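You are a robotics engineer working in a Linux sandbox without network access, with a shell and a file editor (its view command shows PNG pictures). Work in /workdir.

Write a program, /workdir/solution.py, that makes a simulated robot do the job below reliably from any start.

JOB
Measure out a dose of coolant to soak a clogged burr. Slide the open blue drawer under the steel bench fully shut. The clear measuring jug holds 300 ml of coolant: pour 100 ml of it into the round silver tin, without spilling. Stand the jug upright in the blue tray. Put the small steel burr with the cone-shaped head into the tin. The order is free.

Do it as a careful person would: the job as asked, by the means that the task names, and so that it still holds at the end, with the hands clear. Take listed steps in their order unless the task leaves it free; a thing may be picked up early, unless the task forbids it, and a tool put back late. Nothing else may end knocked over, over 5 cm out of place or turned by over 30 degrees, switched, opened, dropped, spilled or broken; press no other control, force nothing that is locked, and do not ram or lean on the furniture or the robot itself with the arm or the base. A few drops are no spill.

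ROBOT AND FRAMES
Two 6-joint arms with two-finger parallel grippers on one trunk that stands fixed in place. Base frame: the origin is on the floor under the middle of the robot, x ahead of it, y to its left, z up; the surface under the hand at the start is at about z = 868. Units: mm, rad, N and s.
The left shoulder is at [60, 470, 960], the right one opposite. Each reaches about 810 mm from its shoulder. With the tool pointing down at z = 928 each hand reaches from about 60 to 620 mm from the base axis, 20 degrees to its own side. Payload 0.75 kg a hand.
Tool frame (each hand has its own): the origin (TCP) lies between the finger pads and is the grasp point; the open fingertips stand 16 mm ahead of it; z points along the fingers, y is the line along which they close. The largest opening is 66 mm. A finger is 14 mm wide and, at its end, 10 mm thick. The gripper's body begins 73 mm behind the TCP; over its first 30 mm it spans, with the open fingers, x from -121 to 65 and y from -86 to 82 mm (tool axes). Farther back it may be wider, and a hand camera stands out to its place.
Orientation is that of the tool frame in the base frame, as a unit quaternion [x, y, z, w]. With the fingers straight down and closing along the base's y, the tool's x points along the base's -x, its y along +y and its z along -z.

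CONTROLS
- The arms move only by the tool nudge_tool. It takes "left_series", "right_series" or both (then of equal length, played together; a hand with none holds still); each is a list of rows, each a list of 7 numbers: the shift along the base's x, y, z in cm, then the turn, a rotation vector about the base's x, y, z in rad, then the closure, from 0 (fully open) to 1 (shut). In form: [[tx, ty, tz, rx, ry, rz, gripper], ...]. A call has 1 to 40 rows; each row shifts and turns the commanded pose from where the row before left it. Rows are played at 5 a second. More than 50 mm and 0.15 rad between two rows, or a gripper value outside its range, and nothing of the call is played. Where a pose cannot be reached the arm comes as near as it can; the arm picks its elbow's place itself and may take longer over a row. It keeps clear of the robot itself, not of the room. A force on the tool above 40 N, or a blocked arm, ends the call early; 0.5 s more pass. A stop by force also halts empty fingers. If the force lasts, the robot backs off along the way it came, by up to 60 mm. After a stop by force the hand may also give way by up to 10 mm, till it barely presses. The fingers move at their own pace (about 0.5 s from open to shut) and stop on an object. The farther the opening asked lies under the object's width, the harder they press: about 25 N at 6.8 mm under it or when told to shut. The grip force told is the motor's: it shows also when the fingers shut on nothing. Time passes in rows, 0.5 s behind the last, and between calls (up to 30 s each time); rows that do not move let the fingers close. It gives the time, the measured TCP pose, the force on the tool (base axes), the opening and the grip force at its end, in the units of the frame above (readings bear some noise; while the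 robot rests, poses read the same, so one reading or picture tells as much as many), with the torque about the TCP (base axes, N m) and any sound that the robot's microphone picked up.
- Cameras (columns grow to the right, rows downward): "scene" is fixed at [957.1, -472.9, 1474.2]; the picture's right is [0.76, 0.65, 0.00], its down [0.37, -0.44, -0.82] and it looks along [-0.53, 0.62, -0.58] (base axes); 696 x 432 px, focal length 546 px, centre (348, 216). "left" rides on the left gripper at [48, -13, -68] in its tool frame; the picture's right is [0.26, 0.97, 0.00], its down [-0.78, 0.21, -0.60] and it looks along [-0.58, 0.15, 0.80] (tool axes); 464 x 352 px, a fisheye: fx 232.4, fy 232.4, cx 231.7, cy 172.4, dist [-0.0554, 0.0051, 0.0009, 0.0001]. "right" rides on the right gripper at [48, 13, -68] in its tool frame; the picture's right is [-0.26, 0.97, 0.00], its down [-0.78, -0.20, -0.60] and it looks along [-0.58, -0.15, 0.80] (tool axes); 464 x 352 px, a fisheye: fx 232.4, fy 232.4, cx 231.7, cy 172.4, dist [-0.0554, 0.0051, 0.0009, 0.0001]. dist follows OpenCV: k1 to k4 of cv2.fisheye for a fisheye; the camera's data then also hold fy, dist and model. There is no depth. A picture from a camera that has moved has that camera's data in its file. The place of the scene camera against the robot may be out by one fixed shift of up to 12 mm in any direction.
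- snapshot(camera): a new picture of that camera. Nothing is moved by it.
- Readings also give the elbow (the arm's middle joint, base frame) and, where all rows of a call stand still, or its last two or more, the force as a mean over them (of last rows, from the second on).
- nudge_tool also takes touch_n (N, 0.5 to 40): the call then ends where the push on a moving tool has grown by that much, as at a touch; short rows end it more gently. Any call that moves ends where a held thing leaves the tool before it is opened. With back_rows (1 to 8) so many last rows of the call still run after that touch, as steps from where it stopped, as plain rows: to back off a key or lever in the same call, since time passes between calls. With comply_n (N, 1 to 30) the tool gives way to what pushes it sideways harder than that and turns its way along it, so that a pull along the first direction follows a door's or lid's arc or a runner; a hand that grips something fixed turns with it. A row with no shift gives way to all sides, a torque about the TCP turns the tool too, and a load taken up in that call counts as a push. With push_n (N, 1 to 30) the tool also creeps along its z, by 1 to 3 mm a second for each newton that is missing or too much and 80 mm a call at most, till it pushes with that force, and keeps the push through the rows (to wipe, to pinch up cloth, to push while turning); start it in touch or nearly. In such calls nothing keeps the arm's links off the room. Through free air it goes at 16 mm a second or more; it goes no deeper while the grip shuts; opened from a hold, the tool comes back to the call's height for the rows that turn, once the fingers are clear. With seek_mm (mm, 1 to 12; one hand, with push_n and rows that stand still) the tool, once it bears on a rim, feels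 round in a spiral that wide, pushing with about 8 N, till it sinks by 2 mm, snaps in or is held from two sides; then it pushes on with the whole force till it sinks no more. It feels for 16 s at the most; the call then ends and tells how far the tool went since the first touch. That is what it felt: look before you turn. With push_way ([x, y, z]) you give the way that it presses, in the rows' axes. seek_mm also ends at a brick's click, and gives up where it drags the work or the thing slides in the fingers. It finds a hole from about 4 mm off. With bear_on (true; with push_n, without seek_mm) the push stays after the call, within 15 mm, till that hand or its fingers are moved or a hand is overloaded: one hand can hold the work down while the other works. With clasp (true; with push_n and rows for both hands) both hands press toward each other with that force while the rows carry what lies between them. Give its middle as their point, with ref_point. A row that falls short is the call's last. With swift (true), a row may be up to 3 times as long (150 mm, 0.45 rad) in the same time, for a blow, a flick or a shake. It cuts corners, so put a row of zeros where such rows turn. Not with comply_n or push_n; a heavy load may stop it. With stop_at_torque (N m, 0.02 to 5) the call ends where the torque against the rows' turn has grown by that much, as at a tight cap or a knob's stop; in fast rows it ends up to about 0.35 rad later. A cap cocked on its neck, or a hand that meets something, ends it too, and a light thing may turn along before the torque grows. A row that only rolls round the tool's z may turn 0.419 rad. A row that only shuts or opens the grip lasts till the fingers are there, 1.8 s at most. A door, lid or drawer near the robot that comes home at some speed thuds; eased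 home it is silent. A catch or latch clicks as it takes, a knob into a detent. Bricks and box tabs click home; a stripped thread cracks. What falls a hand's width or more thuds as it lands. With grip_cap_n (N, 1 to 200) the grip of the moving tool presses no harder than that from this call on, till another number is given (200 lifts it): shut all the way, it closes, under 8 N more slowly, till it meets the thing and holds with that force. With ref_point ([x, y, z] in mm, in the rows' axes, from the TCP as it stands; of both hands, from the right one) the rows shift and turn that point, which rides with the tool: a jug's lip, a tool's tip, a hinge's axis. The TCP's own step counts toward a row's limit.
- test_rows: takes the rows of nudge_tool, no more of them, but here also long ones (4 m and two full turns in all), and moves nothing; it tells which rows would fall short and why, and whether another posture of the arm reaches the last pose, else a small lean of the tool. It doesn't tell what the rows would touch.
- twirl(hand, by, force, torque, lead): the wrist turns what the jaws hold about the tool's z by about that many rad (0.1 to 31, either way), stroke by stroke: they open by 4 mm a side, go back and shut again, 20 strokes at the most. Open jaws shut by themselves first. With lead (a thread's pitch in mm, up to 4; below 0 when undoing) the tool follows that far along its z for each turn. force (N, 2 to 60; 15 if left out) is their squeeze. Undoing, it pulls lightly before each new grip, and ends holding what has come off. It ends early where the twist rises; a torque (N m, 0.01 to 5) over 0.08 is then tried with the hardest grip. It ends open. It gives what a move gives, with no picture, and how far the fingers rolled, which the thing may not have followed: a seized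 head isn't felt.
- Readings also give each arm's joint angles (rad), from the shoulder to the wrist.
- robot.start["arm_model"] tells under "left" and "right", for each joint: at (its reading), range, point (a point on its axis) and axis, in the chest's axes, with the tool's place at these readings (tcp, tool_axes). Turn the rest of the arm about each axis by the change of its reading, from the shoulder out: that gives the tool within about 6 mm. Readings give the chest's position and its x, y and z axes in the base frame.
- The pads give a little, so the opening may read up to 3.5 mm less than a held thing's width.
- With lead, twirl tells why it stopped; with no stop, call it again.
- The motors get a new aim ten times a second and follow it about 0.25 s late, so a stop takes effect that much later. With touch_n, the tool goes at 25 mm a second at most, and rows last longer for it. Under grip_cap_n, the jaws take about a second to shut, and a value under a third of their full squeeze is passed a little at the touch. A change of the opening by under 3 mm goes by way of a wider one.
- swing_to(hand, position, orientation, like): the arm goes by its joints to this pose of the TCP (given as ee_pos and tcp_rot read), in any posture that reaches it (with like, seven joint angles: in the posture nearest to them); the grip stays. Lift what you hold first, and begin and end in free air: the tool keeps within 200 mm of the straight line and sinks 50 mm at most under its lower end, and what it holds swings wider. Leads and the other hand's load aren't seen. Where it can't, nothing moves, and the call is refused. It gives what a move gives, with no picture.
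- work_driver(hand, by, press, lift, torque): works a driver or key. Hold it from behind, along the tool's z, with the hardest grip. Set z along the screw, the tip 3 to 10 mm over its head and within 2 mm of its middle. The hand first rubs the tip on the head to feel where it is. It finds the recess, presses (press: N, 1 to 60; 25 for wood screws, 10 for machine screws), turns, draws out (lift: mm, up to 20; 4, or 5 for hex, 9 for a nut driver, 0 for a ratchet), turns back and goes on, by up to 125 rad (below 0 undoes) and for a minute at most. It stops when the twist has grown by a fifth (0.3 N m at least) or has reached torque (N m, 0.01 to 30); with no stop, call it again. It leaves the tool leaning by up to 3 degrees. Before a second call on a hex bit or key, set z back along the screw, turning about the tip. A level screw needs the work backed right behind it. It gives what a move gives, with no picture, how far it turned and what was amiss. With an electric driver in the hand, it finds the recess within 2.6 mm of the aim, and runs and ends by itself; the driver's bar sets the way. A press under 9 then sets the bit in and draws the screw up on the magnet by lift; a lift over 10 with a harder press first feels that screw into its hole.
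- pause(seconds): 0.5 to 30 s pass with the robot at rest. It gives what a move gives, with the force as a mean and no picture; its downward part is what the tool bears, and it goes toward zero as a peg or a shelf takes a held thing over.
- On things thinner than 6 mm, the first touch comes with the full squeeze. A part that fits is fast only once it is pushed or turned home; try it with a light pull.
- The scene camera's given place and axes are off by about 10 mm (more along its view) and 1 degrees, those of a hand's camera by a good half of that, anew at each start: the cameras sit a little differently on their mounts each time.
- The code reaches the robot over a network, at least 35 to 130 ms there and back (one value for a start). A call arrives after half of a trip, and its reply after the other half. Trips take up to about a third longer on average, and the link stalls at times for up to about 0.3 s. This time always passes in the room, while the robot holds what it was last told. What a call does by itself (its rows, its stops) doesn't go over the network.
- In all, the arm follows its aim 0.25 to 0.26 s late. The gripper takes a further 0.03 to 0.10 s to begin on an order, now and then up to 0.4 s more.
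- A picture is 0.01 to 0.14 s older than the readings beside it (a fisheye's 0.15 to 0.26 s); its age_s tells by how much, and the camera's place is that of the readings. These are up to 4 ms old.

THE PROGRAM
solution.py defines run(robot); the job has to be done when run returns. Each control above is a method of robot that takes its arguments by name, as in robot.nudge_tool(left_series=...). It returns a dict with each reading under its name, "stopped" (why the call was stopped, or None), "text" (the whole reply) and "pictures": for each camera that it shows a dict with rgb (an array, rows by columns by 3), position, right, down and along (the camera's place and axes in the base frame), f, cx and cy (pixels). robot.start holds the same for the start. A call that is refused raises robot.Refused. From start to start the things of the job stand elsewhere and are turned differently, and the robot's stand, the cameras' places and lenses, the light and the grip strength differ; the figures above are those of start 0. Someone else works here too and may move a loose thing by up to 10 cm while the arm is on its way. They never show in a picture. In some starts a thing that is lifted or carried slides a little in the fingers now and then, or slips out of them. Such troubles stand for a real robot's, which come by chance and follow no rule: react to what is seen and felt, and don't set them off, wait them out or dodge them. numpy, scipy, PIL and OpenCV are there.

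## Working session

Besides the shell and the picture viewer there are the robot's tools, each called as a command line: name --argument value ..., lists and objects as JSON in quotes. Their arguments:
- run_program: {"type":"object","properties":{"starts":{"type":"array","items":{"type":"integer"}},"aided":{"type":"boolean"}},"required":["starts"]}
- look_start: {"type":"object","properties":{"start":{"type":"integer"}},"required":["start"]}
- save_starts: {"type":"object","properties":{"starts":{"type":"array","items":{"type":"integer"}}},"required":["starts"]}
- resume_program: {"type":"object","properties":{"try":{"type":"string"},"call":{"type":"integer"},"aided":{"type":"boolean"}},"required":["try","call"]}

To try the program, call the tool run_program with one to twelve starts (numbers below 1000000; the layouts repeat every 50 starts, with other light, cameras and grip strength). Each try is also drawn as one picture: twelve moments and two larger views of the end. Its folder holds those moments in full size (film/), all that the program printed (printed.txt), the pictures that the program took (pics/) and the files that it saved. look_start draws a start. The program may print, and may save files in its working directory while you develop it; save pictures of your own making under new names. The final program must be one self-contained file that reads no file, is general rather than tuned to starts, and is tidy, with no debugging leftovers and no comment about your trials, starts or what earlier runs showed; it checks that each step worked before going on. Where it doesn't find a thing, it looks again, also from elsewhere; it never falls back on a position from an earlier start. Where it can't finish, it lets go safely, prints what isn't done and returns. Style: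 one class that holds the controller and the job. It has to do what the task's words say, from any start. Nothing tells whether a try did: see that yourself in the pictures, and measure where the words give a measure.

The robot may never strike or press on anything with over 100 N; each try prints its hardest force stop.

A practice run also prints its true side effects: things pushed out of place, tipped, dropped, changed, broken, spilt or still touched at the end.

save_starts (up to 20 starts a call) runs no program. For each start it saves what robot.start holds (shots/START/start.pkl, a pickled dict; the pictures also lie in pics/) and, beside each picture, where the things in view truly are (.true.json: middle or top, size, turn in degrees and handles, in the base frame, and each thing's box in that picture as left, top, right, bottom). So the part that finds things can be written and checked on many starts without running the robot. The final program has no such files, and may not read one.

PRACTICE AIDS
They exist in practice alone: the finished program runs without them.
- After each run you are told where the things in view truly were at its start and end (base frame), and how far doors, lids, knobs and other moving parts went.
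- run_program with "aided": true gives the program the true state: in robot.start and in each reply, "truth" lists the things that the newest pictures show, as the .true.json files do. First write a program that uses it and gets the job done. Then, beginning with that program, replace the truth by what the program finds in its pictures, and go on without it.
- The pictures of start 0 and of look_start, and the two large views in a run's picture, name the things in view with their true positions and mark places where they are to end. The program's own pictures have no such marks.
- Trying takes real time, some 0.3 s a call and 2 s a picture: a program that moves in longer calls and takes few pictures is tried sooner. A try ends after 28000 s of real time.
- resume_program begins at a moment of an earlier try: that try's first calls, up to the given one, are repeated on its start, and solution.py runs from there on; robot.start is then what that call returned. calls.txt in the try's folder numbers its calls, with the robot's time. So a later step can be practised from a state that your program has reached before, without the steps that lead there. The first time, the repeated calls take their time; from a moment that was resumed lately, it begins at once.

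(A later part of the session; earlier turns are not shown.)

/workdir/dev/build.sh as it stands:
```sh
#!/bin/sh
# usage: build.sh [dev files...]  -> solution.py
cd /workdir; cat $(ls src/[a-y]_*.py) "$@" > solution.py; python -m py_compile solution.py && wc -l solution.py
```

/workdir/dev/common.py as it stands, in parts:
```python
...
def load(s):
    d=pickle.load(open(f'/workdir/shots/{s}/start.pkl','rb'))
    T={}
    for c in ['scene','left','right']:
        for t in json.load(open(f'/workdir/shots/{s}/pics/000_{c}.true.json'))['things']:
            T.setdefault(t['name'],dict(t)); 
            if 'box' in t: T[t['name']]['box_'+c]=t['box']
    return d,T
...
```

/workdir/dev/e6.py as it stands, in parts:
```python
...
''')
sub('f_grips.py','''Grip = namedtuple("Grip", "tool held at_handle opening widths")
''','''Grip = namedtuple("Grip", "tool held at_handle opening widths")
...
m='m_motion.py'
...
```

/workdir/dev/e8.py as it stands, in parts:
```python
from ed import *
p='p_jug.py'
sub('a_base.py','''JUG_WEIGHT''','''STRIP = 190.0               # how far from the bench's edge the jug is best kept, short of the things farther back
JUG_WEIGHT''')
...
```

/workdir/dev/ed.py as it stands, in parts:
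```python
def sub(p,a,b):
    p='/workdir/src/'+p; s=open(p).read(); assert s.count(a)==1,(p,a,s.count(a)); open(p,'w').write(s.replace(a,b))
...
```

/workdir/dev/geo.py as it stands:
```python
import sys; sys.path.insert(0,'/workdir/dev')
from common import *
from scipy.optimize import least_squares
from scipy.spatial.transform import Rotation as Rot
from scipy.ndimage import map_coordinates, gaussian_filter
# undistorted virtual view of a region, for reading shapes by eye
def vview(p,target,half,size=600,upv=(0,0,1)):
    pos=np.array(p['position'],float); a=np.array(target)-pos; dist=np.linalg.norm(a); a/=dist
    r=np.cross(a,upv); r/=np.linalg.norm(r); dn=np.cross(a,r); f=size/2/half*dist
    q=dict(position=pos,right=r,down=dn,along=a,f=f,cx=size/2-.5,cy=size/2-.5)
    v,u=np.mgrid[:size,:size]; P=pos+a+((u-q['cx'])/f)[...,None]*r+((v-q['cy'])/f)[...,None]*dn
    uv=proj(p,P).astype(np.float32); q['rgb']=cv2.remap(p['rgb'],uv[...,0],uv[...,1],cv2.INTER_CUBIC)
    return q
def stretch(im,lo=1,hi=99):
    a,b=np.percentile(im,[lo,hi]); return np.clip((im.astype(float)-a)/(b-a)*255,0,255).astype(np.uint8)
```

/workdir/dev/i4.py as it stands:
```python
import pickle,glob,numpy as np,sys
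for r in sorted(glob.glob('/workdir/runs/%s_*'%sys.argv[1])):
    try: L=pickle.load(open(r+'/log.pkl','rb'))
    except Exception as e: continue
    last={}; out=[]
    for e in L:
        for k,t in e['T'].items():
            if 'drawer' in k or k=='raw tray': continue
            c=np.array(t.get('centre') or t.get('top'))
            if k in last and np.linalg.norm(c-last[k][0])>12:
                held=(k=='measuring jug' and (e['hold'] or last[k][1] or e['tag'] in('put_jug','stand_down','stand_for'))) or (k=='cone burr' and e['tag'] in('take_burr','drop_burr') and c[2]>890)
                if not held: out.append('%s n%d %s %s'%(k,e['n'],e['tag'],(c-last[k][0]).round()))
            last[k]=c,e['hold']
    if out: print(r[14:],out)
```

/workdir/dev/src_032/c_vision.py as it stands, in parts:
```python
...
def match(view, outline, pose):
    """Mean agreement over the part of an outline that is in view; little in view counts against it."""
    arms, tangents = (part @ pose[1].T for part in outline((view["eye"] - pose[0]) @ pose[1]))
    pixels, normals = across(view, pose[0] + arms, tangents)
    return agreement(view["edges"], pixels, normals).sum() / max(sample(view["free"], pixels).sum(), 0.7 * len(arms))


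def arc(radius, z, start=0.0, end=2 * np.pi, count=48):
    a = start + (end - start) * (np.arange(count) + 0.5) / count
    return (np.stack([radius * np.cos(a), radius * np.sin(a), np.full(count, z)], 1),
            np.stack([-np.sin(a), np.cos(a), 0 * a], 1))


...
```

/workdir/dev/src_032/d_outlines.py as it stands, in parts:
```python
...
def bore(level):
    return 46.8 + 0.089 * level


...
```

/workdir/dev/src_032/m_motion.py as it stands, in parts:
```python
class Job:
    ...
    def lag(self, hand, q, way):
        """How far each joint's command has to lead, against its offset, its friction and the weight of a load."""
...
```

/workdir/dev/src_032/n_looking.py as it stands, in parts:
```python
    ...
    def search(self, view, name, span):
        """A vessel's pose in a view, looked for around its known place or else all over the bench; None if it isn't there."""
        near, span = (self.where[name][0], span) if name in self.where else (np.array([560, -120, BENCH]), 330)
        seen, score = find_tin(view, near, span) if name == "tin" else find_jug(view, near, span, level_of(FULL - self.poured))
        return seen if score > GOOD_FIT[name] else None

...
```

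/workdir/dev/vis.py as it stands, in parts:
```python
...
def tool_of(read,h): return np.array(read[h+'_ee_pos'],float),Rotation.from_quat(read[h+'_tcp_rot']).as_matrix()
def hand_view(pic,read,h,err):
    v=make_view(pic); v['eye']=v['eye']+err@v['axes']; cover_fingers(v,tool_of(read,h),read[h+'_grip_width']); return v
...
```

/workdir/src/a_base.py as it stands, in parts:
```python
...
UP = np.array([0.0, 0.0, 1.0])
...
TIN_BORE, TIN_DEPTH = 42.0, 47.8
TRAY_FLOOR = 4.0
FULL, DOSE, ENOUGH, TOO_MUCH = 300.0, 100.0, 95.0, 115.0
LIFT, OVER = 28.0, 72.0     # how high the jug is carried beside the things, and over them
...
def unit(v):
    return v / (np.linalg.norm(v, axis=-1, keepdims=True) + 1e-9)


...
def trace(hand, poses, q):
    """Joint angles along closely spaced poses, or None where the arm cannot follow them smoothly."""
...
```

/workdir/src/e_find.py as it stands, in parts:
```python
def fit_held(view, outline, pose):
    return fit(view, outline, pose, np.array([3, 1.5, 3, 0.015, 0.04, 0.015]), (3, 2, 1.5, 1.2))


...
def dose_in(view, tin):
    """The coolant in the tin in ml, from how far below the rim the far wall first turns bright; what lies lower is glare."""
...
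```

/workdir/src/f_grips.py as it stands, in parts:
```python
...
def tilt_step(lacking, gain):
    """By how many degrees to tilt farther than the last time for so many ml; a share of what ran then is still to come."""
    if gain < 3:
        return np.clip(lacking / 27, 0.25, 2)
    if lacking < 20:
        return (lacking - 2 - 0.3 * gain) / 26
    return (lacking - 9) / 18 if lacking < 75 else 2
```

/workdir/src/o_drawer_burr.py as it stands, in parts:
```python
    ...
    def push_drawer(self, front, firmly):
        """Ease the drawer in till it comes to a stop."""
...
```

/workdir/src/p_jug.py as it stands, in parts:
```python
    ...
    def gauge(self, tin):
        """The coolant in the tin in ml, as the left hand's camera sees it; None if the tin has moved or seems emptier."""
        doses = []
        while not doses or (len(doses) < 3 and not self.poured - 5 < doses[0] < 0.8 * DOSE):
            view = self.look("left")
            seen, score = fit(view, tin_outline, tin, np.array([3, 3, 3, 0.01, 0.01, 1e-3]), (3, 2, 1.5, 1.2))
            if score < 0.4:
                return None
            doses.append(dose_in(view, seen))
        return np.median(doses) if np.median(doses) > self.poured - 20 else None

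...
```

```bash
cd /workdir; cat > dev/k6.py <<'EOF'
import glob,re,numpy as np
out=[]
for r in sorted(glob.glob('/workdir/runs/02[6789]_*/trace.txt')+glob.glob('/workdir/runs/03[13]_*/trace.txt')):
    t=open(r).read(); m=re.search(r'> push_drawer.*?< push_drawer',t,re.S)
    if not m: continue
    rows=re.findall(r'\),2\] -> .*?p=\[ *(\S+) .*?e=\[ *(\S+) .*?F=\[(\S+),',m.group(0))
    if len(rows)<6: continue
    R=np.array(rows,float); p,lag=R[:,0],-R[:,1]; free=p<p.max()-3
    out.append((int(lag[0]),int(lag[free].max()-min(lag[0],7)),int(lag[free].min()),int(-R[:,2][free].min()),int(-R[:,2].min())))
O=np.array(out); print(len(O)); 
for k,n in enumerate(('lag0','max free excess','min free lag','max free -Fx','max -Fx')): print(n,dict(zip(*[x.tolist() for x in np.unique(O[:,k],return_counts=True)])))
EOF
python dev/k6.py
```

```text
56
lag0 {-1: 1, 0: 1, 1: 3, 2: 5, 3: 8, 4: 16, 5: 16, 6: 4, 7: 2}
max free excess {0: 10, 1: 19, 2: 19, 3: 8}
min free lag {-2: 1, -1: 2, 0: 1, 1: 5, 2: 11, 3: 13, 4: 13, 5: 8, 6: 2}
max free -Fx {7: 1, 8: 10, 9: 17, 10: 13, 11: 10, 12: 3, 13: 2}
max -Fx {12: 1, 13: 1, 14: 2, 15: 2, 16: 7, 17: 6, 18: 4, 19: 8, 20: 8, 21: 4, 22: 6, 23: 1, 24: 2, 27: 1, 28: 1, 31: 1, 32: 1}
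```

```bash
cd /workdir/dev; grep -n "DISPLACED" ../src/*.py; cat > e_tmp.py <<'EOF'
from ed import *
sub('a_base.py','''TRAY_FLOOR = 4.0
''','''DISPLACED = 10.5            # by how many ml the tin looks fuller than it is once the coolant covers the burr
TRAY_FLOOR = 4.0
''')
sub('p_jug.py','''            doses.append(dose_in(view, seen))
''','''            level = dose_in(view, seen)
            doses.append(level - self.dropped * min(DISPLACED, 0.3 * level))
''')
sub('a_base.py','FULL, DOSE, ENOUGH, TOO_MUCH = 300.0, 100.0, 95.0, 115.0','FULL, DOSE, ENOUGH, TOO_MUCH = 300.0, 100.0, 96.0, 110.0')
sub('f_grips.py','return (lacking - 9) / 18 if lacking < 75 else 2','return (lacking - 8.5) / 18 if lacking < 72 else 2')
EOF
grep -q DISPLACED ../src/a_base.py || python e_tmp.py; sed -n '/def gauge/,/def pitch/p' ../src/p_jug.py; python i3.py 033 | head -12
```

```text
    def gauge(self, tin):
        """The coolant in the tin in ml, as the left hand's camera sees it; None if the tin has moved or seems emptier."""
        doses = []
        while not doses or (len(doses) < 3 and not self.poured - 5 < doses[0] < 0.8 * DOSE):
            view = self.look("left")
            seen, score = fit(view, tin_outline, tin, np.array([3, 3, 3, 0.01, 0.01, 1e-3]), (3, 2, 1.5, 1.2))
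            if score < 0.4:
                return None
            level = dose_in(view, seen)
            doses.append(level - self.dropped * min(DISPLACED, 0.3 * level))
        return np.median(doses) if np.median(doses) > self.poured - 20 else None

    def pitch(self):
033_start56 57.4:0 59.4:0 61.4:2 63.4:42 66.1:98
033_start59 57.4:0 59.4:0 57.9:0* 59.9:0 61.9:33 59.1:52* 63.6:71 64.8:99
033_start61 56.6:0 58.6:0 60.6:24 62.6:68 63.8:97
033_start63 57.4:0 59.4:0 61.4:13 63.4:62 65.0:92 64.9:94 65.2:105
033_start66 56.0:0 58.0:0 60.0:20 62.0:66 63.4:85* 61.9:86 62.4:87 62.9:95
033_start68 56.6:0 58.6:3 60.6:52 62.7:95
033_start71 56.0:0 58.0:0 60.0:26 63.6:97
033_start77 56.3:0 58.3:0 60.3:33 63.5:98
033_start83 56.3:0 58.3:0 56.3:0* 58.8:41* 57.3:40 59.3:71 60.4:101
033_start89 56.6:0 58.6:0 60.6:29 64.0:93 63.5:103
68
all [-1.000e-02  1.873e+01  4.620e+00] 12.3 68
```

```bash
cd /workdir; sed -i 's/300.0, 100.0, 96.0, 110.0/300.0, 100.0, 95.0, 110.0/' src/a_base.py; dev/build.sh dev/dbg.py dev/p5.py; rm -rf dev/src_034; cp -r src dev/src_034; rm -f dev/k1.pkl; df -h /workdir | tail -1
```

```text
1886 solution.py
/dev/vda        252G  9.5G   72G  12% /
```

run_program --starts '[50,60,62,64,65,67,69,72,73,75,76,78]' --aided true

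```text
start 50: the program ran to its end; ended at 532 s after 339 calls; force stops 0; side effects: none; picture: runs/034_start50/film.png
truly, at the start (base frame, mm): left bench drawer middle [441.0, 200.0, 780.0], slid to 60.0 (shut 0.0, open 360.0); measuring jug middle [547.0, 27.0, 952.0], turned 180.0 degrees; offcut tin middle [543.0, -155.0, 905.0], turned -164.0 degrees; raw tray top [655.0, 323.0, 884.0], turned -15.0 degrees; cone burr middle [463.0, -300.0, 885.0], turned -90.0 degrees; hex key middle [390.0, 70.0, 751.0], turned -90.0 degrees
truly, at the end (base frame, mm): left bench drawer middle [501.0, 200.0, 780.0], slid to -0.0 (shut 0.0, open 360.0); measuring jug middle [646.0, 309.0, 956.0], turned -165.0 degrees; offcut tin middle [543.0, -158.0, 905.0], turned -164.0 degrees; raw tray top [655.0, 323.0, 884.0], turned -15.0 degrees; plug gauge middle [670.0, -475.0, 887.0], turned -70.0 degrees; blue parts tray middle [655.0, 323.0, 900.0], turned -15.0 degrees; right bench drawer middle [501.0, -660.0, 780.0], slid to 0.0 (shut 0.0, open 360.0)
truly, parts that move: left bench drawer slides from 0 (shut) to 360 (open) mm: 60 at the start, -0 to 60 on the way, -0 at the end; right bench drawer slides from 0 (shut) to 360 (open) mm: 0 at the start, 0 to 0 on the way, 0 at the end; bleed button slides from 0 (shut) to 4 (open) mm: -0 at the start, -0 to -0 on the way, -0 at the end; main air valve turns from 0 (shut) to 90 (open) degrees: 0 at the start, 0 to 0 on the way, 0 at the end; pressure knob turns from 0 (shut) to 160 (open) degrees: 120 at the start, 120 to 120 on the way, 120 at the end
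Done; the tin holds about 105 ml.
301 trace lines; calls 339 pics 115 real 2558 s

start 60: the program ran to its end; ended at 599 s after 350 calls; force stops 0; side effects: none; picture: runs/034_start60/film.png
truly, at the start (base frame, mm): left bench drawer middle [441.0, 250.0, 780.0], slid to 60.0 (shut 0.0, open 360.0); measuring jug middle [622.0, 3.0, 952.0], turned 12.0 degrees; offcut tin middle [433.0, -99.0, 905.0], turned -2.0 degrees; raw tray top [545.0, 379.0, 884.0], turned 149.0 degrees; cone burr middle [463.0, -250.0, 885.0], turned -90.0 degrees; blue parts tray middle [545.0, 379.0, 900.0], turned 149.0 degrees; hex key middle [390.0, 120.0, 751.0], turned -90.0 degrees; spanner middle [500.0, 230.0, 754.0], turned 6.0 degrees
truly, at the end (base frame, mm): left bench drawer middle [501.0, 250.0, 780.0], slid to -0.0 (shut 0.0, open 360.0); measuring jug middle [568.0, 366.0, 956.0], turned 150.0 degrees; offcut tin middle [433.0, -99.0, 905.0], turned -2.0 degrees; raw tray top [545.0, 379.0, 884.0], turned 149.0 degrees; blue parts tray middle [545.0, 379.0, 900.0], turned 149.0 degrees; right bench drawer middle [501.0, -610.0, 780.0], slid to 0.0 (shut 0.0, open 360.0); plug gauge middle [670.0, -425.0, 887.0], turned -70.0 degrees
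truly, parts that move: left bench drawer slides from 0 (shut) to 360 (open) mm: 60 at the start, -0 to 60 on the way, -0 at the end; right bench drawer slides from 0 (shut) to 360 (open) mm: 0 at the start, 0 to 0 on the way, 0 at the end; near spindle switch turns from 0 (shut) to 80 (open) degrees: 0 at the start, 0 to 0 on the way, 0 at the end
Done; the tin holds about 97 ml.
314 trace lines; calls 350 pics 109 real 2498 s

start 62: the program ran to its end; ended at 468 s after 302 calls; force stops 0; side effects: none; picture: runs/034_start62/film.png
truly, at the start (base frame, mm): left bench drawer middle [441.0, 200.0, 780.0], slid to 60.0 (shut 0.0, open 360.0); measuring jug middle [515.0, -61.0, 952.0], turned 171.0 degrees; offcut tin middle [541.0, -201.0, 905.0], turned 7.0 degrees; raw tray top [560.0, 219.0, 884.0], turned -12.0 degrees; cone burr middle [463.0, -300.0, 885.0], turned -90.0 degrees; blue parts tray middle [560.0, 219.0, 900.0], turned -12.0 degrees; hex key middle [390.0, 70.0, 751.0], turned -90.0 degrees
truly, at the end (base frame, mm): left bench drawer middle [501.0, 200.0, 780.0], slid to -0.0 (shut 0.0, open 360.0); measuring jug middle [565.0, 210.0, 956.0], turned -173.0 degrees; offcut tin middle [540.0, -203.0, 905.0], turned 6.0 degrees; raw tray top [560.0, 219.0, 884.0], turned -12.0 degrees; blue parts tray middle [560.0, 219.0, 900.0], turned -12.0 degrees; plug gauge middle [670.0, -475.0, 887.0], turned -70.0 degrees
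truly, parts that move: left bench drawer slides from 0 (shut) to 360 (open) mm: 60 at the start, -0 to 60 on the way, -0 at the end; right bench drawer slides from 0 (shut) to 360 (open) mm: 0 at the start, 0 to 0 on the way, 0 at the end; near spindle switch turns from 0 (shut) to 80 (open) degrees: 0 at the start, 0 to 0 on the way, 0 at the end
Done; the tin holds about 101 ml.
266 trace lines; calls 302 pics 101 real 2386 s

start 64: the program ran to its end; ended at 543 s after 349 calls; force stops 0; side effects: none; picture: runs/034_start64/film.png
truly, at the start (base frame, mm): left bench drawer middle [441.0, 100.0, 780.0], slid to 60.0 (shut 0.0, open 360.0); measuring jug middle [409.0, -75.0, 952.0], turned 77.0 degrees; offcut tin middle [546.0, -328.0, 905.0], turned 94.0 degrees; raw tray top [517.0, 276.0, 884.0], turned -5.0 degrees; cone burr middle [463.0, -400.0, 885.0], turned -90.0 degrees; blue parts tray middle [517.0, 276.0, 900.0], turned -5.0 degrees; hex key middle [390.0, -30.0, 751.0], turned -90.0 degrees
truly, at the end (base frame, mm): left bench drawer middle [501.0, 100.0, 780.0], slid to -0.0 (shut 0.0, open 360.0); measuring jug middle [518.0, 271.0, 956.0], turned -156.0 degrees; offcut tin middle [546.0, -328.0, 905.0], turned 94.0 degrees; raw tray top [517.0, 276.0, 884.0], turned -5.0 degrees; blue parts tray middle [517.0, 276.0, 900.0], turned -5.0 degrees; plug gauge middle [670.0, -575.0, 887.0], turned -70.0 degrees
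truly, parts that move: left bench drawer slides from 0 (shut) to 360 (open) mm: 60 at the start, -0 to 60 on the way, -0 at the end; right bench drawer slides from 0 (shut) to 360 (open) mm: 0 at the start, 0 to 0 on the way, 0 at the end; near spindle switch turns from 0 (shut) to 80 (open) degrees: 0 at the start, 0 to 0 on the way, 0 at the end
Done; the tin holds about 96 ml.
300 trace lines; calls 349 pics 113 real 2253 s

start 65: the program ran to its end; ended at 485 s after 338 calls; force stops 0; side effects: none; picture: runs/034_start65/film.png
truly, at the start (base frame, mm): left bench drawer middle [441.0, 150.0, 780.0], slid to 60.0 (shut 0.0, open 360.0); measuring jug middle [551.0, -82.0, 952.0], turned 168.0 degrees; offcut tin middle [441.0, -243.0, 905.0], turned -157.0 degrees; raw tray top [572.0, 278.0, 884.0], turned 57.0 degrees; cone burr middle [463.0, -350.0, 885.0], turned -90.0 degrees; hex key middle [390.0, 20.0, 751.0], turned -90.0 degrees; blue parts tray middle [572.0, 278.0, 900.0], turned 57.0 degrees
truly, at the end (base frame, mm): left bench drawer middle [501.0, 150.0, 780.0], slid to -0.0 (shut 0.0, open 360.0); measuring jug middle [551.0, 223.0, 956.0], turned -154.0 degrees; offcut tin middle [441.0, -243.0, 905.0], turned -157.0 degrees; raw tray top [572.0, 278.0, 884.0], turned 57.0 degrees; blue parts tray middle [572.0, 278.0, 900.0], turned 57.0 degrees; plug gauge middle [670.0, -525.0, 887.0], turned -70.0 degrees
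truly, parts that move: left bench drawer slides from 0 (shut) to 360 (open) mm: 60 at the start, -0 to 60 on the way, -0 at the end; right bench drawer slides from 0 (shut) to 360 (open) mm: 0 at the start, 0 to 0 on the way, 0 at the end
Done; the tin holds about 99 ml.
293 trace lines; calls 338 pics 114 real 2418 s

start 67: the program ran to its end; ended at 649 s after 429 calls; force stops 0; side effects: none; picture: runs/034_start67/film.png
truly, at the start (base frame, mm): left bench drawer middle [391.0, 200.0, 780.0], slid to 60.0 (shut 0.0, open 360.0); measuring jug middle [461.0, -12.0, 952.0], turned 115.0 degrees; offcut tin middle [400.0, -194.0, 905.0], turned 21.0 degrees; raw tray top [456.0, 277.0, 884.0], turned 168.0 degrees; cone burr middle [413.0, -300.0, 885.0], turned -90.0 degrees; blue parts tray middle [456.0, 277.0, 900.0], turned 168.0 degrees; hex key middle [340.0, 70.0, 751.0], turned -90.0 degrees; index card middle [615.0, -220.0, 881.0], turned -96.0 degrees
truly, at the end (base frame, mm): left bench drawer middle [451.0, 200.0, 780.0], slid to -0.0 (shut 0.0, open 360.0); measuring jug middle [455.0, 270.0, 956.0], turned -164.0 degrees; offcut tin middle [400.0, -194.0, 905.0], turned 21.0 degrees; raw tray top [456.0, 277.0, 884.0], turned 168.0 degrees; blue parts tray middle [456.0, 277.0, 900.0], turned 168.0 degrees; plug gauge middle [620.0, -475.0, 887.0], turned -70.0 degrees; right bench drawer middle [450.0, -660.0, 780.0], slid to 0.0 (shut 0.0, open 360.0)
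truly, parts that move: left bench drawer slides from 0 (shut) to 360 (open) mm: 60 at the start, -0 to 60 on the way, -0 at the end; right bench drawer slides from 0 (shut) to 360 (open) mm: 0 at the start, 0 to 0 on the way, 0 at the end
Trouble in trying to pour the dose: the jug has slid far in the fingers
Trouble in trying to stand the jug in the tray: the jug has turned far in the fingers
Done; the tin holds about 100 ml.
393 trace lines; calls 429 pics 134 real 2680 s

start 69: the program ran to its end; ended at 558 s after 358 calls; force stops 0; side effects: none; picture: runs/034_start69/film.png
truly, at the start (base frame, mm): left bench drawer middle [441.0, 200.0, 780.0], slid to 60.0 (shut 0.0, open 360.0); measuring jug middle [644.0, -30.0, 952.0], turned -90.0 degrees; offcut tin middle [504.0, -113.0, 905.0], turned 177.0 degrees; raw tray top [564.0, 382.0, 884.0], turned 34.0 degrees; cone burr middle [463.0, -300.0, 885.0], turned -90.0 degrees; hex key middle [390.0, 70.0, 751.0], turned -90.0 degrees
truly, at the end (base frame, mm): left bench drawer middle [501.0, 200.0, 780.0], slid to -0.0 (shut 0.0, open 360.0); measuring jug middle [552.0, 353.0, 956.0], turned -144.0 degrees; offcut tin middle [504.0, -113.0, 905.0], turned 177.0 degrees; raw tray top [564.0, 382.0, 884.0], turned 34.0 degrees; blue parts tray middle [564.0, 382.0, 900.0], turned 34.0 degrees; plug gauge middle [670.0, -475.0, 887.0], turned -70.0 degrees; right bench drawer middle [500.0, -660.0, 780.0], slid to 0.0 (shut 0.0, open 360.0)
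truly, parts that move: left bench drawer slides from 0 (shut) to 360 (open) mm: 60 at the start, -0 to 60 on the way, -0 at the end; right bench drawer slides from 0 (shut) to 360 (open) mm: 0 at the start, 0 to 0 on the way, 0 at the end; bleed button slides from 0 (shut) to 4 (open) mm: -0 at the start, -0 to -0 on the way, -0 at the end
Done; the tin holds about 102 ml.
317 trace lines; calls 358 pics 124 real 2663 s

start 72: the program ran to its end; ended at 500 s after 349 calls; force stops 0; side effects: none; picture: runs/034_start72/film.png
truly, at the start (base frame, mm): left bench drawer middle [491.0, 200.0, 780.0], slid to 60.0 (shut 0.0, open 360.0); measuring jug middle [534.0, -29.0, 952.0], turned 151.0 degrees; offcut tin middle [490.0, -214.0, 905.0], turned -179.0 degrees; raw tray top [650.0, 316.0, 884.0], turned 121.0 degrees; cone burr middle [513.0, -300.0, 885.0], turned -90.0 degrees; hex key middle [440.0, 70.0, 751.0], turned -90.0 degrees
truly, at the end (base frame, mm): left bench drawer middle [551.0, 200.0, 780.0], slid to -0.0 (shut 0.0, open 360.0); measuring jug middle [704.0, 214.0, 956.0], turned 166.0 degrees; offcut tin middle [492.0, -214.0, 905.0], turned 180.0 degrees; raw tray top [650.0, 316.0, 884.0], turned 121.0 degrees; blue parts tray middle [650.0, 316.0, 900.0], turned 121.0 degrees
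truly, parts that move: left bench drawer slides from 0 (shut) to 360 (open) mm: 60 at the start, -0 to 60 on the way, -0 at the end; right bench drawer slides from 0 (shut) to 360 (open) mm: 0 at the start, 0 to 0 on the way, 0 at the end; bleed button slides from 0 (shut) to 4 (open) mm: -0 at the start, -0 to -0 on the way, -0 at the end; pressure knob turns from 0 (shut) to 160 (open) degrees: 120 at the start, 120 to 120 on the way, 120 at the end; main air valve turns from 0 (shut) to 90 (open) degrees: 0 at the start, 0 to 0 on the way, 0 at the end
Trouble in trying to stand the jug in the tray: there is no free way for the jug
Done; the tin holds about 98 ml.
308 trace lines; calls 349 pics 114 real 2389 s

start 73: the program ran to its end; ended at 537 s after 346 calls; force stops 0; side effects: none; picture: runs/034_start73/film.png
truly, at the start (base frame, mm): left bench drawer middle [441.0, 200.0, 780.0], slid to 60.0 (shut 0.0, open 360.0); measuring jug middle [425.0, -57.0, 952.0], turned 163.0 degrees; offcut tin middle [545.0, -221.0, 905.0], turned -33.0 degrees; raw tray top [664.0, 325.0, 884.0], turned -62.0 degrees; cone burr middle [463.0, -300.0, 885.0], turned -90.0 degrees; hex key middle [390.0, 70.0, 751.0], turned -90.0 degrees
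truly, at the end (base frame, mm): left bench drawer middle [501.0, 200.0, 780.0], slid to -0.0 (shut 0.0, open 360.0); measuring jug middle [660.0, 330.0, 956.0], turned 147.0 degrees; offcut tin middle [545.0, -221.0, 905.0], turned -33.0 degrees; raw tray top [664.0, 325.0, 884.0], turned -63.0 degrees; plug gauge middle [670.0, -475.0, 887.0], turned -70.0 degrees; blue parts tray middle [664.0, 325.0, 900.0], turned -63.0 degrees
truly, parts that move: left bench drawer slides from 0 (shut) to 360 (open) mm: 60 at the start, -0 to 60 on the way, -0 at the end; right bench drawer slides from 0 (shut) to 360 (open) mm: 0 at the start, 0 to 0 on the way, 0 at the end; bleed button slides from 0 (shut) to 4 (open) mm: -0 at the start, -0 to -0 on the way, -0 at the end; main air valve turns from 0 (shut) to 90 (open) degrees: 0 at the start, 0 to 0 on the way, 0 at the end; pressure knob turns from 0 (shut) to 160 (open) degrees: 120 at the start, 120 to 120 on the way, 120 at the end
Trouble in trying to stand the jug in the tray: the jug has slid far in the fingers
Done; the tin holds about 98 ml.
313 trace lines; calls 346 pics 120 real 2458 s

start 75: the program ran to its end; ended at 494 s after 351 calls; force stops 0; side effects: none; picture: runs/034_start75/film.png
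truly, at the start (base frame, mm): left bench drawer middle [491.0, 200.0, 780.0], slid to 60.0 (shut 0.0, open 360.0); measuring jug middle [489.0, -60.0, 952.0], turned 155.0 degrees; offcut tin middle [515.0, -230.0, 905.0], turned 170.0 degrees; raw tray top [566.0, 292.0, 884.0], turned 130.0 degrees; cone burr middle [513.0, -300.0, 885.0], turned -90.0 degrees; hex key middle [440.0, 70.0, 751.0], turned -90.0 degrees; blue parts tray middle [566.0, 292.0, 900.0], turned 130.0 degrees
truly, at the end (base frame, mm): left bench drawer middle [551.0, 200.0, 780.0], slid to -0.0 (shut 0.0, open 360.0); measuring jug middle [580.0, 281.0, 956.0], turned 142.0 degrees; offcut tin middle [515.0, -230.0, 905.0], turned 170.0 degrees; raw tray top [566.0, 292.0, 884.0], turned 130.0 degrees; blue parts tray middle [566.0, 292.0, 900.0], turned 130.0 degrees
truly, parts that move: left bench drawer slides from 0 (shut) to 360 (open) mm: 60 at the start, -0 to 60 on the way, -0 at the end; near spindle switch turns from 0 (shut) to 80 (open) degrees: 0 at the start, 0 to 0 on the way, 0 at the end; right bench drawer slides from 0 (shut) to 360 (open) mm: 0 at the start, 0 to 0 on the way, 0 at the end
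Done; the tin holds about 98 ml.
305 trace lines; calls 351 pics 121 real 2514 s

start 76: the program ran to its end; ended at 537 s after 321 calls; force stops 0; side effects: none; picture: runs/034_start76/film.png
truly, at the start (base frame, mm): left bench drawer middle [491.0, 200.0, 780.0], slid to 60.0 (shut 0.0, open 360.0); measuring jug middle [535.0, -41.0, 952.0], turned 99.0 degrees; offcut tin middle [537.0, -210.0, 905.0], turned -149.0 degrees; raw tray top [676.0, 290.0, 884.0], turned -96.0 degrees; cone burr middle [513.0, -300.0, 885.0], turned -90.0 degrees; hex key middle [440.0, 70.0, 751.0], turned -90.0 degrees
truly, at the end (base frame, mm): left bench drawer middle [551.0, 200.0, 780.0], slid to -0.0 (shut 0.0, open 360.0); measuring jug middle [673.0, 185.0, 956.0], turned 173.0 degrees; offcut tin middle [537.0, -210.0, 905.0], turned -149.0 degrees; raw tray top [676.0, 290.0, 884.0], turned -96.0 degrees
truly, parts that move: left bench drawer slides from 0 (shut) to 360 (open) mm: 60 at the start, -0 to 60 on the way, -0 at the end; right bench drawer slides from 0 (shut) to 360 (open) mm: 0 at the start, 0 to 0 on the way, 0 at the end; bleed button slides from 0 (shut) to 4 (open) mm: -0 at the start, -0 to -0 on the way, -0 at the end
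Done; the tin holds about 95 ml.
286 trace lines; calls 321 pics 109 real 2438 s

start 78: the program ran to its end; ended at 448 s after 306 calls; force stops 0; side effects: none; picture: runs/034_start78/film.png
truly, at the start (base frame, mm): left bench drawer middle [491.0, 200.0, 780.0], slid to 60.0 (shut 0.0, open 360.0); measuring jug middle [499.0, -66.0, 952.0], turned -176.0 degrees; offcut tin middle [591.0, -222.0, 905.0], turned -72.0 degrees; raw tray top [605.0, 277.0, 884.0], turned -118.0 degrees; cone burr middle [513.0, -300.0, 885.0], turned -90.0 degrees; hex key middle [440.0, 70.0, 751.0], turned -90.0 degrees
truly, at the end (base frame, mm): left bench drawer middle [551.0, 200.0, 780.0], slid to -0.0 (shut 0.0, open 360.0); measuring jug middle [601.0, 245.0, 956.0], turned -148.0 degrees; offcut tin middle [591.0, -222.0, 905.0], turned -72.0 degrees; raw tray top [605.0, 277.0, 884.0], turned -118.0 degrees; blue parts tray middle [605.0, 277.0, 900.0], turned -118.0 degrees
truly, parts that move: left bench drawer slides from 0 (shut) to 360 (open) mm: 60 at the start, -0 to 60 on the way, -0 at the end; right bench drawer slides from 0 (shut) to 360 (open) mm: 0 at the start, 0 to 0 on the way, 0 at the end; near spindle switch turns from 0 (shut) to 80 (open) degrees: 0 at the start, 0 to 0 on the way, 0 at the end
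Done; the tin holds about 100 ml.
267 trace lines; calls 306 pics 107 real 2390 s
```

```bash
cd /workdir; cd dev; cat > k7.py <<'EOF'
from vis import *
import glob,re
def ring(up,level):
    out=arc(1,0,count=60)[0]; z=(level-bore(0)*out@up)/(up[2]+0.089*out@up); P=bore(z)[:,None]*out+np.outer(z,UP)
    return lambda eye:(P,unit(np.gradient(P,axis=0)))
vol=lambda l: np.pi*(bore(l)**3-bore(2.3)**3)/(3*0.089)/1000
A_=[]
for r in sorted(glob.glob('/workdir/runs/%s_*'%sys.argv[1])):
    L=pickle.load(open(r+'/log.pkl','rb')); tr=open(r+'/trace.txt').read()
    ns=[int(x) for x in re.findall(r'^ *(\d+) .*[<!] instalments',tr,re.M)]; n0=int(re.search(r'^ *(\d+) .*> instalments',tr,re.M).group(1)); res={0:[],1:[]}
    g=re.search(r'(?:gauge|about) (\d+)',open(r+'/printed.txt').read()).group(1)
    es=[e for e in L if e['hold'] and e['cam']==e['hold'][0]=='right' and e['T']['measuring jug']['tilt']<8]
    for e in [e for e in es if e['n']<n0][-4:]+[e for e in es if e['n']>max(ns)][:4]:
            v=hand_view(e['pic'],e['read'],'right',e['mount']['right']); p,A=tool_of(e['read'],'right'); v.update(eye=(v['eye']-p)@A,axes=v['axes']@A)
            pose,sc=fit_held(v,held_outline,e['hold'][1])
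            if sc<0.5: continue
            s,l=max((match(v,ring(unit(UP+[a,b,0]),l),pose),l) for l in np.arange(25,47,0.25) for a in np.arange(-.12,.121,.02) for b in (-.04,0,.04))
            if s>0.5: res[int(e['n']>n0)].append(l)
    b=np.median(res[0]) if res[0] else 43.5; a=np.median(res[1]) if res[1] else np.nan; A_.append(vol(b)-vol(a))
    T=[e['T'] for e in L if e['n']<n0][-1]; off=np.array(T['cone burr']['centre'])-T['offcut tin']['centre']
    print(r[14:],'gauge',g,'jug level %.1f -> %.1f = %.0f ml'%(b,a,A_[-1]),'burr from tin middle',off)
print(np.nanmean(A_).round(1),np.nanstd(A_).round(1))
EOF
python k7.py 034; python k7.py 033 | tail -1; python i3.py 034 | head -14; python i4.py 034
```

```text
034_start50 gauge 105 jug level 42.5 -> nan = nan ml burr from tin middle [ -4.   3. -16.]
034_start60 gauge 97 jug level 43.5 -> 31.0 = 99 ml burr from tin middle [ -1.  -8. -16.]
034_start62 gauge 101 jug level 43.6 -> 30.8 = 102 ml burr from tin middle [  1.   6. -16.]
034_start64 gauge 96 jug level 42.8 -> 31.0 = 93 ml burr from tin middle [ -3.  -1. -16.]
034_start65 gauge 99 jug level 43.8 -> 30.5 = 105 ml burr from tin middle [ -4.   1. -16.]
034_start67 gauge 100 jug level 43.6 -> 30.5 = 103 ml burr from tin middle [ -3.   0. -16.]
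034_start69 gauge 102 jug level 44.8 -> 30.0 = 116 ml burr from tin middle [  3.   8. -16.]
034_start72 gauge 98 jug level 43.8 -> 33.0 = 85 ml burr from tin middle [ -5.  -1. -16.]
034_start73 gauge 98 jug level 43.8 -> 31.2 = 99 ml burr from tin middle [  1.   9. -16.]
034_start75 gauge 98 jug level 43.5 -> 31.8 = 93 ml burr from tin middle [ -4.   4. -16.]
034_start76 gauge 95 jug level 42.9 -> 32.2 = 84 ml burr from tin middle [  1.  -1. -16.]
034_start78 gauge 100 jug level 43.0 -> 30.5 = 98 ml burr from tin middle [  2.   9. -16.]
97.8 8.8
88.9 3.6
034_start50 57.1:0 59.1:0 61.1:23 63.1:67 64.5:93 64.3:105
034_start60 56.6:0 58.6:1 60.6:25 62.6:74 63.5:97
034_start62 57.1:0 59.1:0 61.1:10 63.1:46 65.7:101
034_start64 56.3:0 58.3:0 60.3:5 62.3:37 65.3:96
034_start65 56.0:0 58.0:0 60.0:10 62.0:52 64.2:99
034_start67 56.0:0 58.0:0 58.0:20* 58.5:21 60.5:36 63.6:92 63.1:100
034_start69 57.1:0 59.1:0 61.1:15 61.1:48* 61.6:49 63.5:74 64.4:93 64.4:102
034_start72 56.3:0 58.3:0 60.3:13 58.8:12* 60.8:30 64.2:98
034_start73 56.8:0* 58.8:0 60.8:12 62.8:55 64.8:98
034_start75 56.6:0 58.6:0 60.6:7 62.6:54 64.6:94 64.3:98
034_start76 56.8:0 58.8:0 60.8:19 62.8:62 64.5:95
034_start78 57.4:0 59.4:0 61.4:9 63.4:53 65.5:93 65.3:100
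96
all [ 0.04 18.19  3.76] 11.1 96
034_start50 ['hex key n9 survey [ 430. -420.  132.]', 'hex key n12 survey [-430.  420. -132.]', 'hex key n55 push_drawer [60.  0.  0.]', 'hex key n60 put_burr [ 370. -420.  132.]', 'cone burr n82 drop_burr [ -2.   0. -75.]']
034_start60 ['hex key n9 survey [ 430. -420.  132.]', 'hex key n12 survey [-430.  420. -132.]', 'hex key n53 push_drawer [60.  0.  0.]', 'hex key n58 put_burr [ 370. -420.  132.]', 'cone burr n81 drop_burr [  1.  -9. -71.]']
034_start62 ['hex key n9 survey [ 430. -420.  132.]', 'hex key n12 survey [-430.  420. -132.]', 'hex key n57 push_drawer [60.  0.  0.]', 'hex key n62 put_burr [ 370. -420.  132.]', 'cone burr n86 drop_burr [ -2.  -1. -76.]']
034_start64 ['hex key n9 survey [ 430. -420.  132.]', 'hex key n14 survey [-430.  420. -132.]', 'hex key n56 push_drawer [60.  0.  0.]', 'hex key n61 put_burr [ 370. -420.  132.]', 'cone burr n88 drop_burr [ -3.   1. -77.]']
034_start65 ['hex key n9 survey [ 430. -420.  132.]', 'hex key n12 survey [-430.  420. -132.]', 'hex key n55 push_drawer [60.  0.  0.]', 'hex key n60 put_burr [ 370. -420.  132.]', 'cone burr n78 take_burr [-80. -55.   0.]', 'cone burr n110 drop_burr [  0.   1. -76.]']
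034_start67 ['hex key n9 survey [ 430. -420.  132.]', 'hex key n12 survey [-430.  420. -132.]', 'hex key n51 push_drawer [60.  0.  0.]', 'hex key n56 put_burr [ 370. -420.  132.]', 'cone burr n80 drop_burr [  0.  -1. -75.]']
034_start69 ['hex key n9 survey [ 430. -420.  132.]', 'hex key n12 survey [-430.  420. -132.]', 'hex key n53 push_drawer [60.  0.  0.]', 'hex key n58 put_burr [ 370. -420.  132.]', 'cone burr n82 drop_burr [  7.   6. -74.]']
034_start72 ['hex key n9 survey [ 430. -420.  132.]', 'hex key n14 survey [-430.  420. -132.]', 'hex key n51 push_drawer [60.  0.  0.]', 'hex key n56 put_burr [ 370. -420.  132.]', 'cone burr n85 drop_burr [ -1.  -2. -72.]']
034_start73 ['hex key n9 survey [ 430. -420.  132.]', 'hex key n12 survey [-430.  420. -132.]', 'hex key n53 push_drawer [60.  0.  0.]', 'hex key n58 put_burr [ 370. -420.  132.]', 'cone burr n81 drop_burr [  1.   7. -72.]']
034_start75 ['hex key n9 survey [ 430. -420.  132.]', 'hex key n12 survey [-430.  420. -132.]', 'hex key n48 push_drawer [60.  0.  0.]', 'hex key n53 put_burr [ 370. -420.  132.]', 'cone burr n82 drop_burr [ -2.   2. -72.]']
034_start76 ['hex key n9 survey [ 430. -420.  132.]', 'hex key n12 survey [-430.  420. -132.]', 'hex key n50 push_drawer [60.  0.  0.]', 'hex key n55 put_burr [ 370. -420.  132.]', 'cone burr n79 drop_burr [  1.  -2. -77.]']
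034_start78 ['hex key n9 survey [ 430. -420.  132.]', 'hex key n14 survey [-430.  420. -132.]', 'hex key n51 push_drawer [60.  0.  0.]', 'hex key n56 put_burr [ 370. -420.  132.]', 'cone burr n83 drop_burr [ -2.   6. -63.]']
```

```bash
cd /workdir; dev/build.sh dev/dbg.py dev/p5.py dev/p8.py
```

```text
1916 solution.py
```

run_program --starts '[72,76,69,80,84,88]' --aided true

```text
start 72: the program ran to its end; ended at 582 s after 392 calls; force stops 0; side effects: spilled 193 ml or g; something was spilt; picture: runs/035_start72/film.png
truly, at the start (base frame, mm): left bench drawer middle [491.0, 200.0, 780.0], slid to 60.0 (shut 0.0, open 360.0); measuring jug middle [534.0, -29.0, 952.0], turned 151.0 degrees; offcut tin middle [490.0, -214.0, 905.0], turned -179.0 degrees; raw tray top [650.0, 316.0, 884.0], turned 121.0 degrees; cone burr middle [513.0, -300.0, 885.0], turned -90.0 degrees; hex key middle [440.0, 70.0, 751.0], turned -90.0 degrees
truly, at the end (base frame, mm): left bench drawer middle [551.0, 200.0, 780.0], slid to -0.0 (shut 0.0, open 360.0); measuring jug middle [512.0, -480.0, 952.0], turned -113.0 degrees; offcut tin middle [490.0, -214.0, 905.0], turned -179.0 degrees; raw tray top [650.0, 316.0, 884.0], turned 121.0 degrees; index card middle [715.0, -220.0, 881.0], turned -96.0 degrees
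truly, parts that move: left bench drawer slides from 0 (shut) to 360 (open) mm: 60 at the start, -0 to 60 on the way, -0 at the end; right bench drawer slides from 0 (shut) to 360 (open) mm: 0 at the start, 0 to 0 on the way, 0 at the end
Trouble in trying to pour: the jug has turned far in the fingers
gauge 97.53314910175465
again 102.67311154987081
352 trace lines; calls 392 pics 135 real 1105 s

start 76: the program ran to its end; ended at 453 s after 259 calls; force stops 0; side effects: spilled 201 ml or g; something was spilt; picture: runs/035_start76/film.png
truly, at the start (base frame, mm): left bench drawer middle [491.0, 200.0, 780.0], slid to 60.0 (shut 0.0, open 360.0); measuring jug middle [535.0, -41.0, 952.0], turned 99.0 degrees; offcut tin middle [537.0, -210.0, 905.0], turned -149.0 degrees; raw tray top [676.0, 290.0, 884.0], turned -96.0 degrees; cone burr middle [513.0, -300.0, 885.0], turned -90.0 degrees; hex key middle [440.0, 70.0, 751.0], turned -90.0 degrees
truly, at the end (base frame, mm): left bench drawer middle [551.0, 200.0, 780.0], slid to -0.0 (shut 0.0, open 360.0); measuring jug middle [488.0, -466.0, 952.0], turned -108.0 degrees; offcut tin middle [537.0, -210.0, 905.0], turned -149.0 degrees; raw tray top [676.0, 290.0, 884.0], turned -96.0 degrees; index card middle [715.0, -220.0, 881.0], turned -96.0 degrees
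truly, parts that move: left bench drawer slides from 0 (shut) to 360 (open) mm: 60 at the start, -0 to 60 on the way, -0 at the end; right bench drawer slides from 0 (shut) to 360 (open) mm: 0 at the start, 0 to 0 on the way, 0 at the end
gauge 102.5414157063579
again 98.25265192564174
218 trace lines; calls 259 pics 79 real 742 s

start 69: the program ran to its end; ended at 463 s after 270 calls; force stops 0; side effects: spilled 202 ml or g; something was spilt; picture: runs/035_start69/film.png
truly, at the start (base frame, mm): left bench drawer middle [441.0, 200.0, 780.0], slid to 60.0 (shut 0.0, open 360.0); measuring jug middle [644.0, -30.0, 952.0], turned -90.0 degrees; offcut tin middle [504.0, -113.0, 905.0], turned 177.0 degrees; raw tray top [564.0, 382.0, 884.0], turned 34.0 degrees; cone burr middle [463.0, -300.0, 885.0], turned -90.0 degrees; hex key middle [390.0, 70.0, 751.0], turned -90.0 degrees
truly, at the end (base frame, mm): left bench drawer middle [501.0, 200.0, 780.0], slid to -0.0 (shut 0.0, open 360.0); measuring jug middle [448.0, -367.0, 952.0], turned -95.0 degrees; offcut tin middle [505.0, -116.0, 905.0], turned 176.0 degrees; raw tray top [564.0, 382.0, 884.0], turned 34.0 degrees; index card middle [665.0, -220.0, 881.0], turned -96.0 degrees; plug gauge middle [670.0, -475.0, 887.0], turned -70.0 degrees; right bench drawer middle [500.0, -660.0, 780.0], slid to 0.0 (shut 0.0, open 360.0)
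truly, parts that move: left bench drawer slides from 0 (shut) to 360 (open) mm: 60 at the start, -0 to 60 on the way, -0 at the end; right bench drawer slides from 0 (shut) to 360 (open) mm: 0 at the start, 0 to 0 on the way, 0 at the end; bleed button slides from 0 (shut) to 4 (open) mm: -0 at the start, -0 to -0 on the way, -0 at the end
gauge 101.55142087209677
again 99.50145435354742
232 trace lines; calls 270 pics 87 real 767 s

start 80: the program ran to its end; ended at 454 s after 272 calls; force stops 0; side effects: spilled 200 ml or g; something was spilt; picture: runs/035_start80/film.png
truly, at the start (base frame, mm): left bench drawer middle [441.0, 200.0, 780.0], slid to 60.0 (shut 0.0, open 360.0); measuring jug middle [533.0, -46.0, 952.0], turned 136.0 degrees; offcut tin middle [558.0, -230.0, 905.0], turned 9.0 degrees; raw tray top [561.0, 399.0, 884.0], turned 155.0 degrees; cone burr middle [463.0, -300.0, 885.0], turned -90.0 degrees; hex key middle [390.0, 70.0, 751.0], turned -90.0 degrees
truly, at the end (base frame, mm): left bench drawer middle [501.0, 200.0, 780.0], slid to -0.0 (shut 0.0, open 360.0); measuring jug middle [436.0, -364.0, 952.0], turned -94.0 degrees; offcut tin middle [558.0, -230.0, 905.0], turned 9.0 degrees; raw tray top [561.0, 399.0, 884.0], turned 155.0 degrees; index card middle [665.0, -220.0, 881.0], turned -96.0 degrees; plug gauge middle [670.0, -475.0, 887.0], turned -70.0 degrees
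truly, parts that move: left bench drawer slides from 0 (shut) to 360 (open) mm: 60 at the start, -0 to 60 on the way, -0 at the end; right bench drawer slides from 0 (shut) to 360 (open) mm: 0 at the start, 0 to 0 on the way, 0 at the end; near spindle switch turns from 0 (shut) to 80 (open) degrees: 0 at the start, 0 to 0 on the way, 0 at the end
gauge 102.43813027511099
again 97.54846193140881
230 trace lines; calls 272 pics 89 real 813 s

start 84: the program ran to its end; ended at 445 s after 257 calls; force stops 0; side effects: spilled 198 ml or g; something was spilt; picture: runs/035_start84/film.png
truly, at the start (base frame, mm): left bench drawer middle [441.0, 100.0, 780.0], slid to 60.0 (shut 0.0, open 360.0); measuring jug middle [500.0, -151.0, 952.0], turned 8.0 degrees; offcut tin middle [447.0, -307.0, 905.0], turned 74.0 degrees; raw tray top [643.0, 234.0, 884.0], turned -5.0 degrees; hex key middle [390.0, -30.0, 751.0], turned -90.0 degrees
truly, at the end (base frame, mm): left bench drawer middle [501.0, 100.0, 780.0], slid to -0.0 (shut 0.0, open 360.0); measuring jug middle [454.0, -574.0, 952.0], turned -124.0 degrees; offcut tin middle [447.0, -307.0, 905.0], turned 74.0 degrees; raw tray top [643.0, 234.0, 884.0], turned -5.0 degrees; index card middle [665.0, -320.0, 881.0], turned -96.0 degrees
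truly, parts that move: left bench drawer slides from 0 (shut) to 360 (open) mm: 60 at the start, -0 to 60 on the way, -0 at the end; right bench drawer slides from 0 (shut) to 360 (open) mm: 0 at the start, 0 to 0 on the way, 0 at the end
gauge 96.72066346647401
again 99.38278809974875
223 trace lines; calls 257 pics 79 real 725 s

start 88: the program ran to its end; ended at 445 s after 251 calls; force stops 0; side effects: spilled 204 ml or g; something was spilt; picture: runs/035_start88/film.png
truly, at the start (base frame, mm): left bench drawer middle [441.0, 200.0, 780.0], slid to 60.0 (shut 0.0, open 360.0); measuring jug middle [484.0, -54.0, 952.0], turned 5.0 degrees; offcut tin middle [560.0, -298.0, 905.0], turned 16.0 degrees; raw tray top [593.0, 285.0, 884.0], turned 1.0 degrees; cone burr middle [463.0, -300.0, 885.0], turned -90.0 degrees; hex key middle [390.0, 70.0, 751.0], turned -90.0 degrees; blue parts tray middle [593.0, 285.0, 900.0], turned 1.0 degrees; index card middle [665.0, -220.0, 881.0], turned -96.0 degrees
truly, at the end (base frame, mm): left bench drawer middle [501.0, 200.0, 780.0], slid to -0.0 (shut 0.0, open 360.0); measuring jug middle [439.0, -432.0, 952.0], turned -102.0 degrees; offcut tin middle [560.0, -298.0, 905.0], turned 16.0 degrees; raw tray top [593.0, 285.0, 884.0], turned 1.0 degrees; index card middle [665.0, -220.0, 881.0], turned -96.0 degrees; plug gauge middle [670.0, -475.0, 887.0], turned -70.0 degrees
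truly, parts that move: left bench drawer slides from 0 (shut) to 360 (open) mm: 60 at the start, -0 to 60 on the way, -0 at the end; right bench drawer slides from 0 (shut) to 360 (open) mm: 0 at the start, 0 to 0 on the way, 0 at the end; near spindle switch turns from 0 (shut) to 80 (open) degrees: 0 at the start, 0 to 0 on the way, 0 at the end; far spindle switch turns from 0 (shut) to 80 (open) degrees: 0 at the start, 0 to 0 on the way, 0 at the end
gauge 100.82180042106968
again 98.97860238545405
222 trace lines; calls 251 pics 76 real 729 s
```

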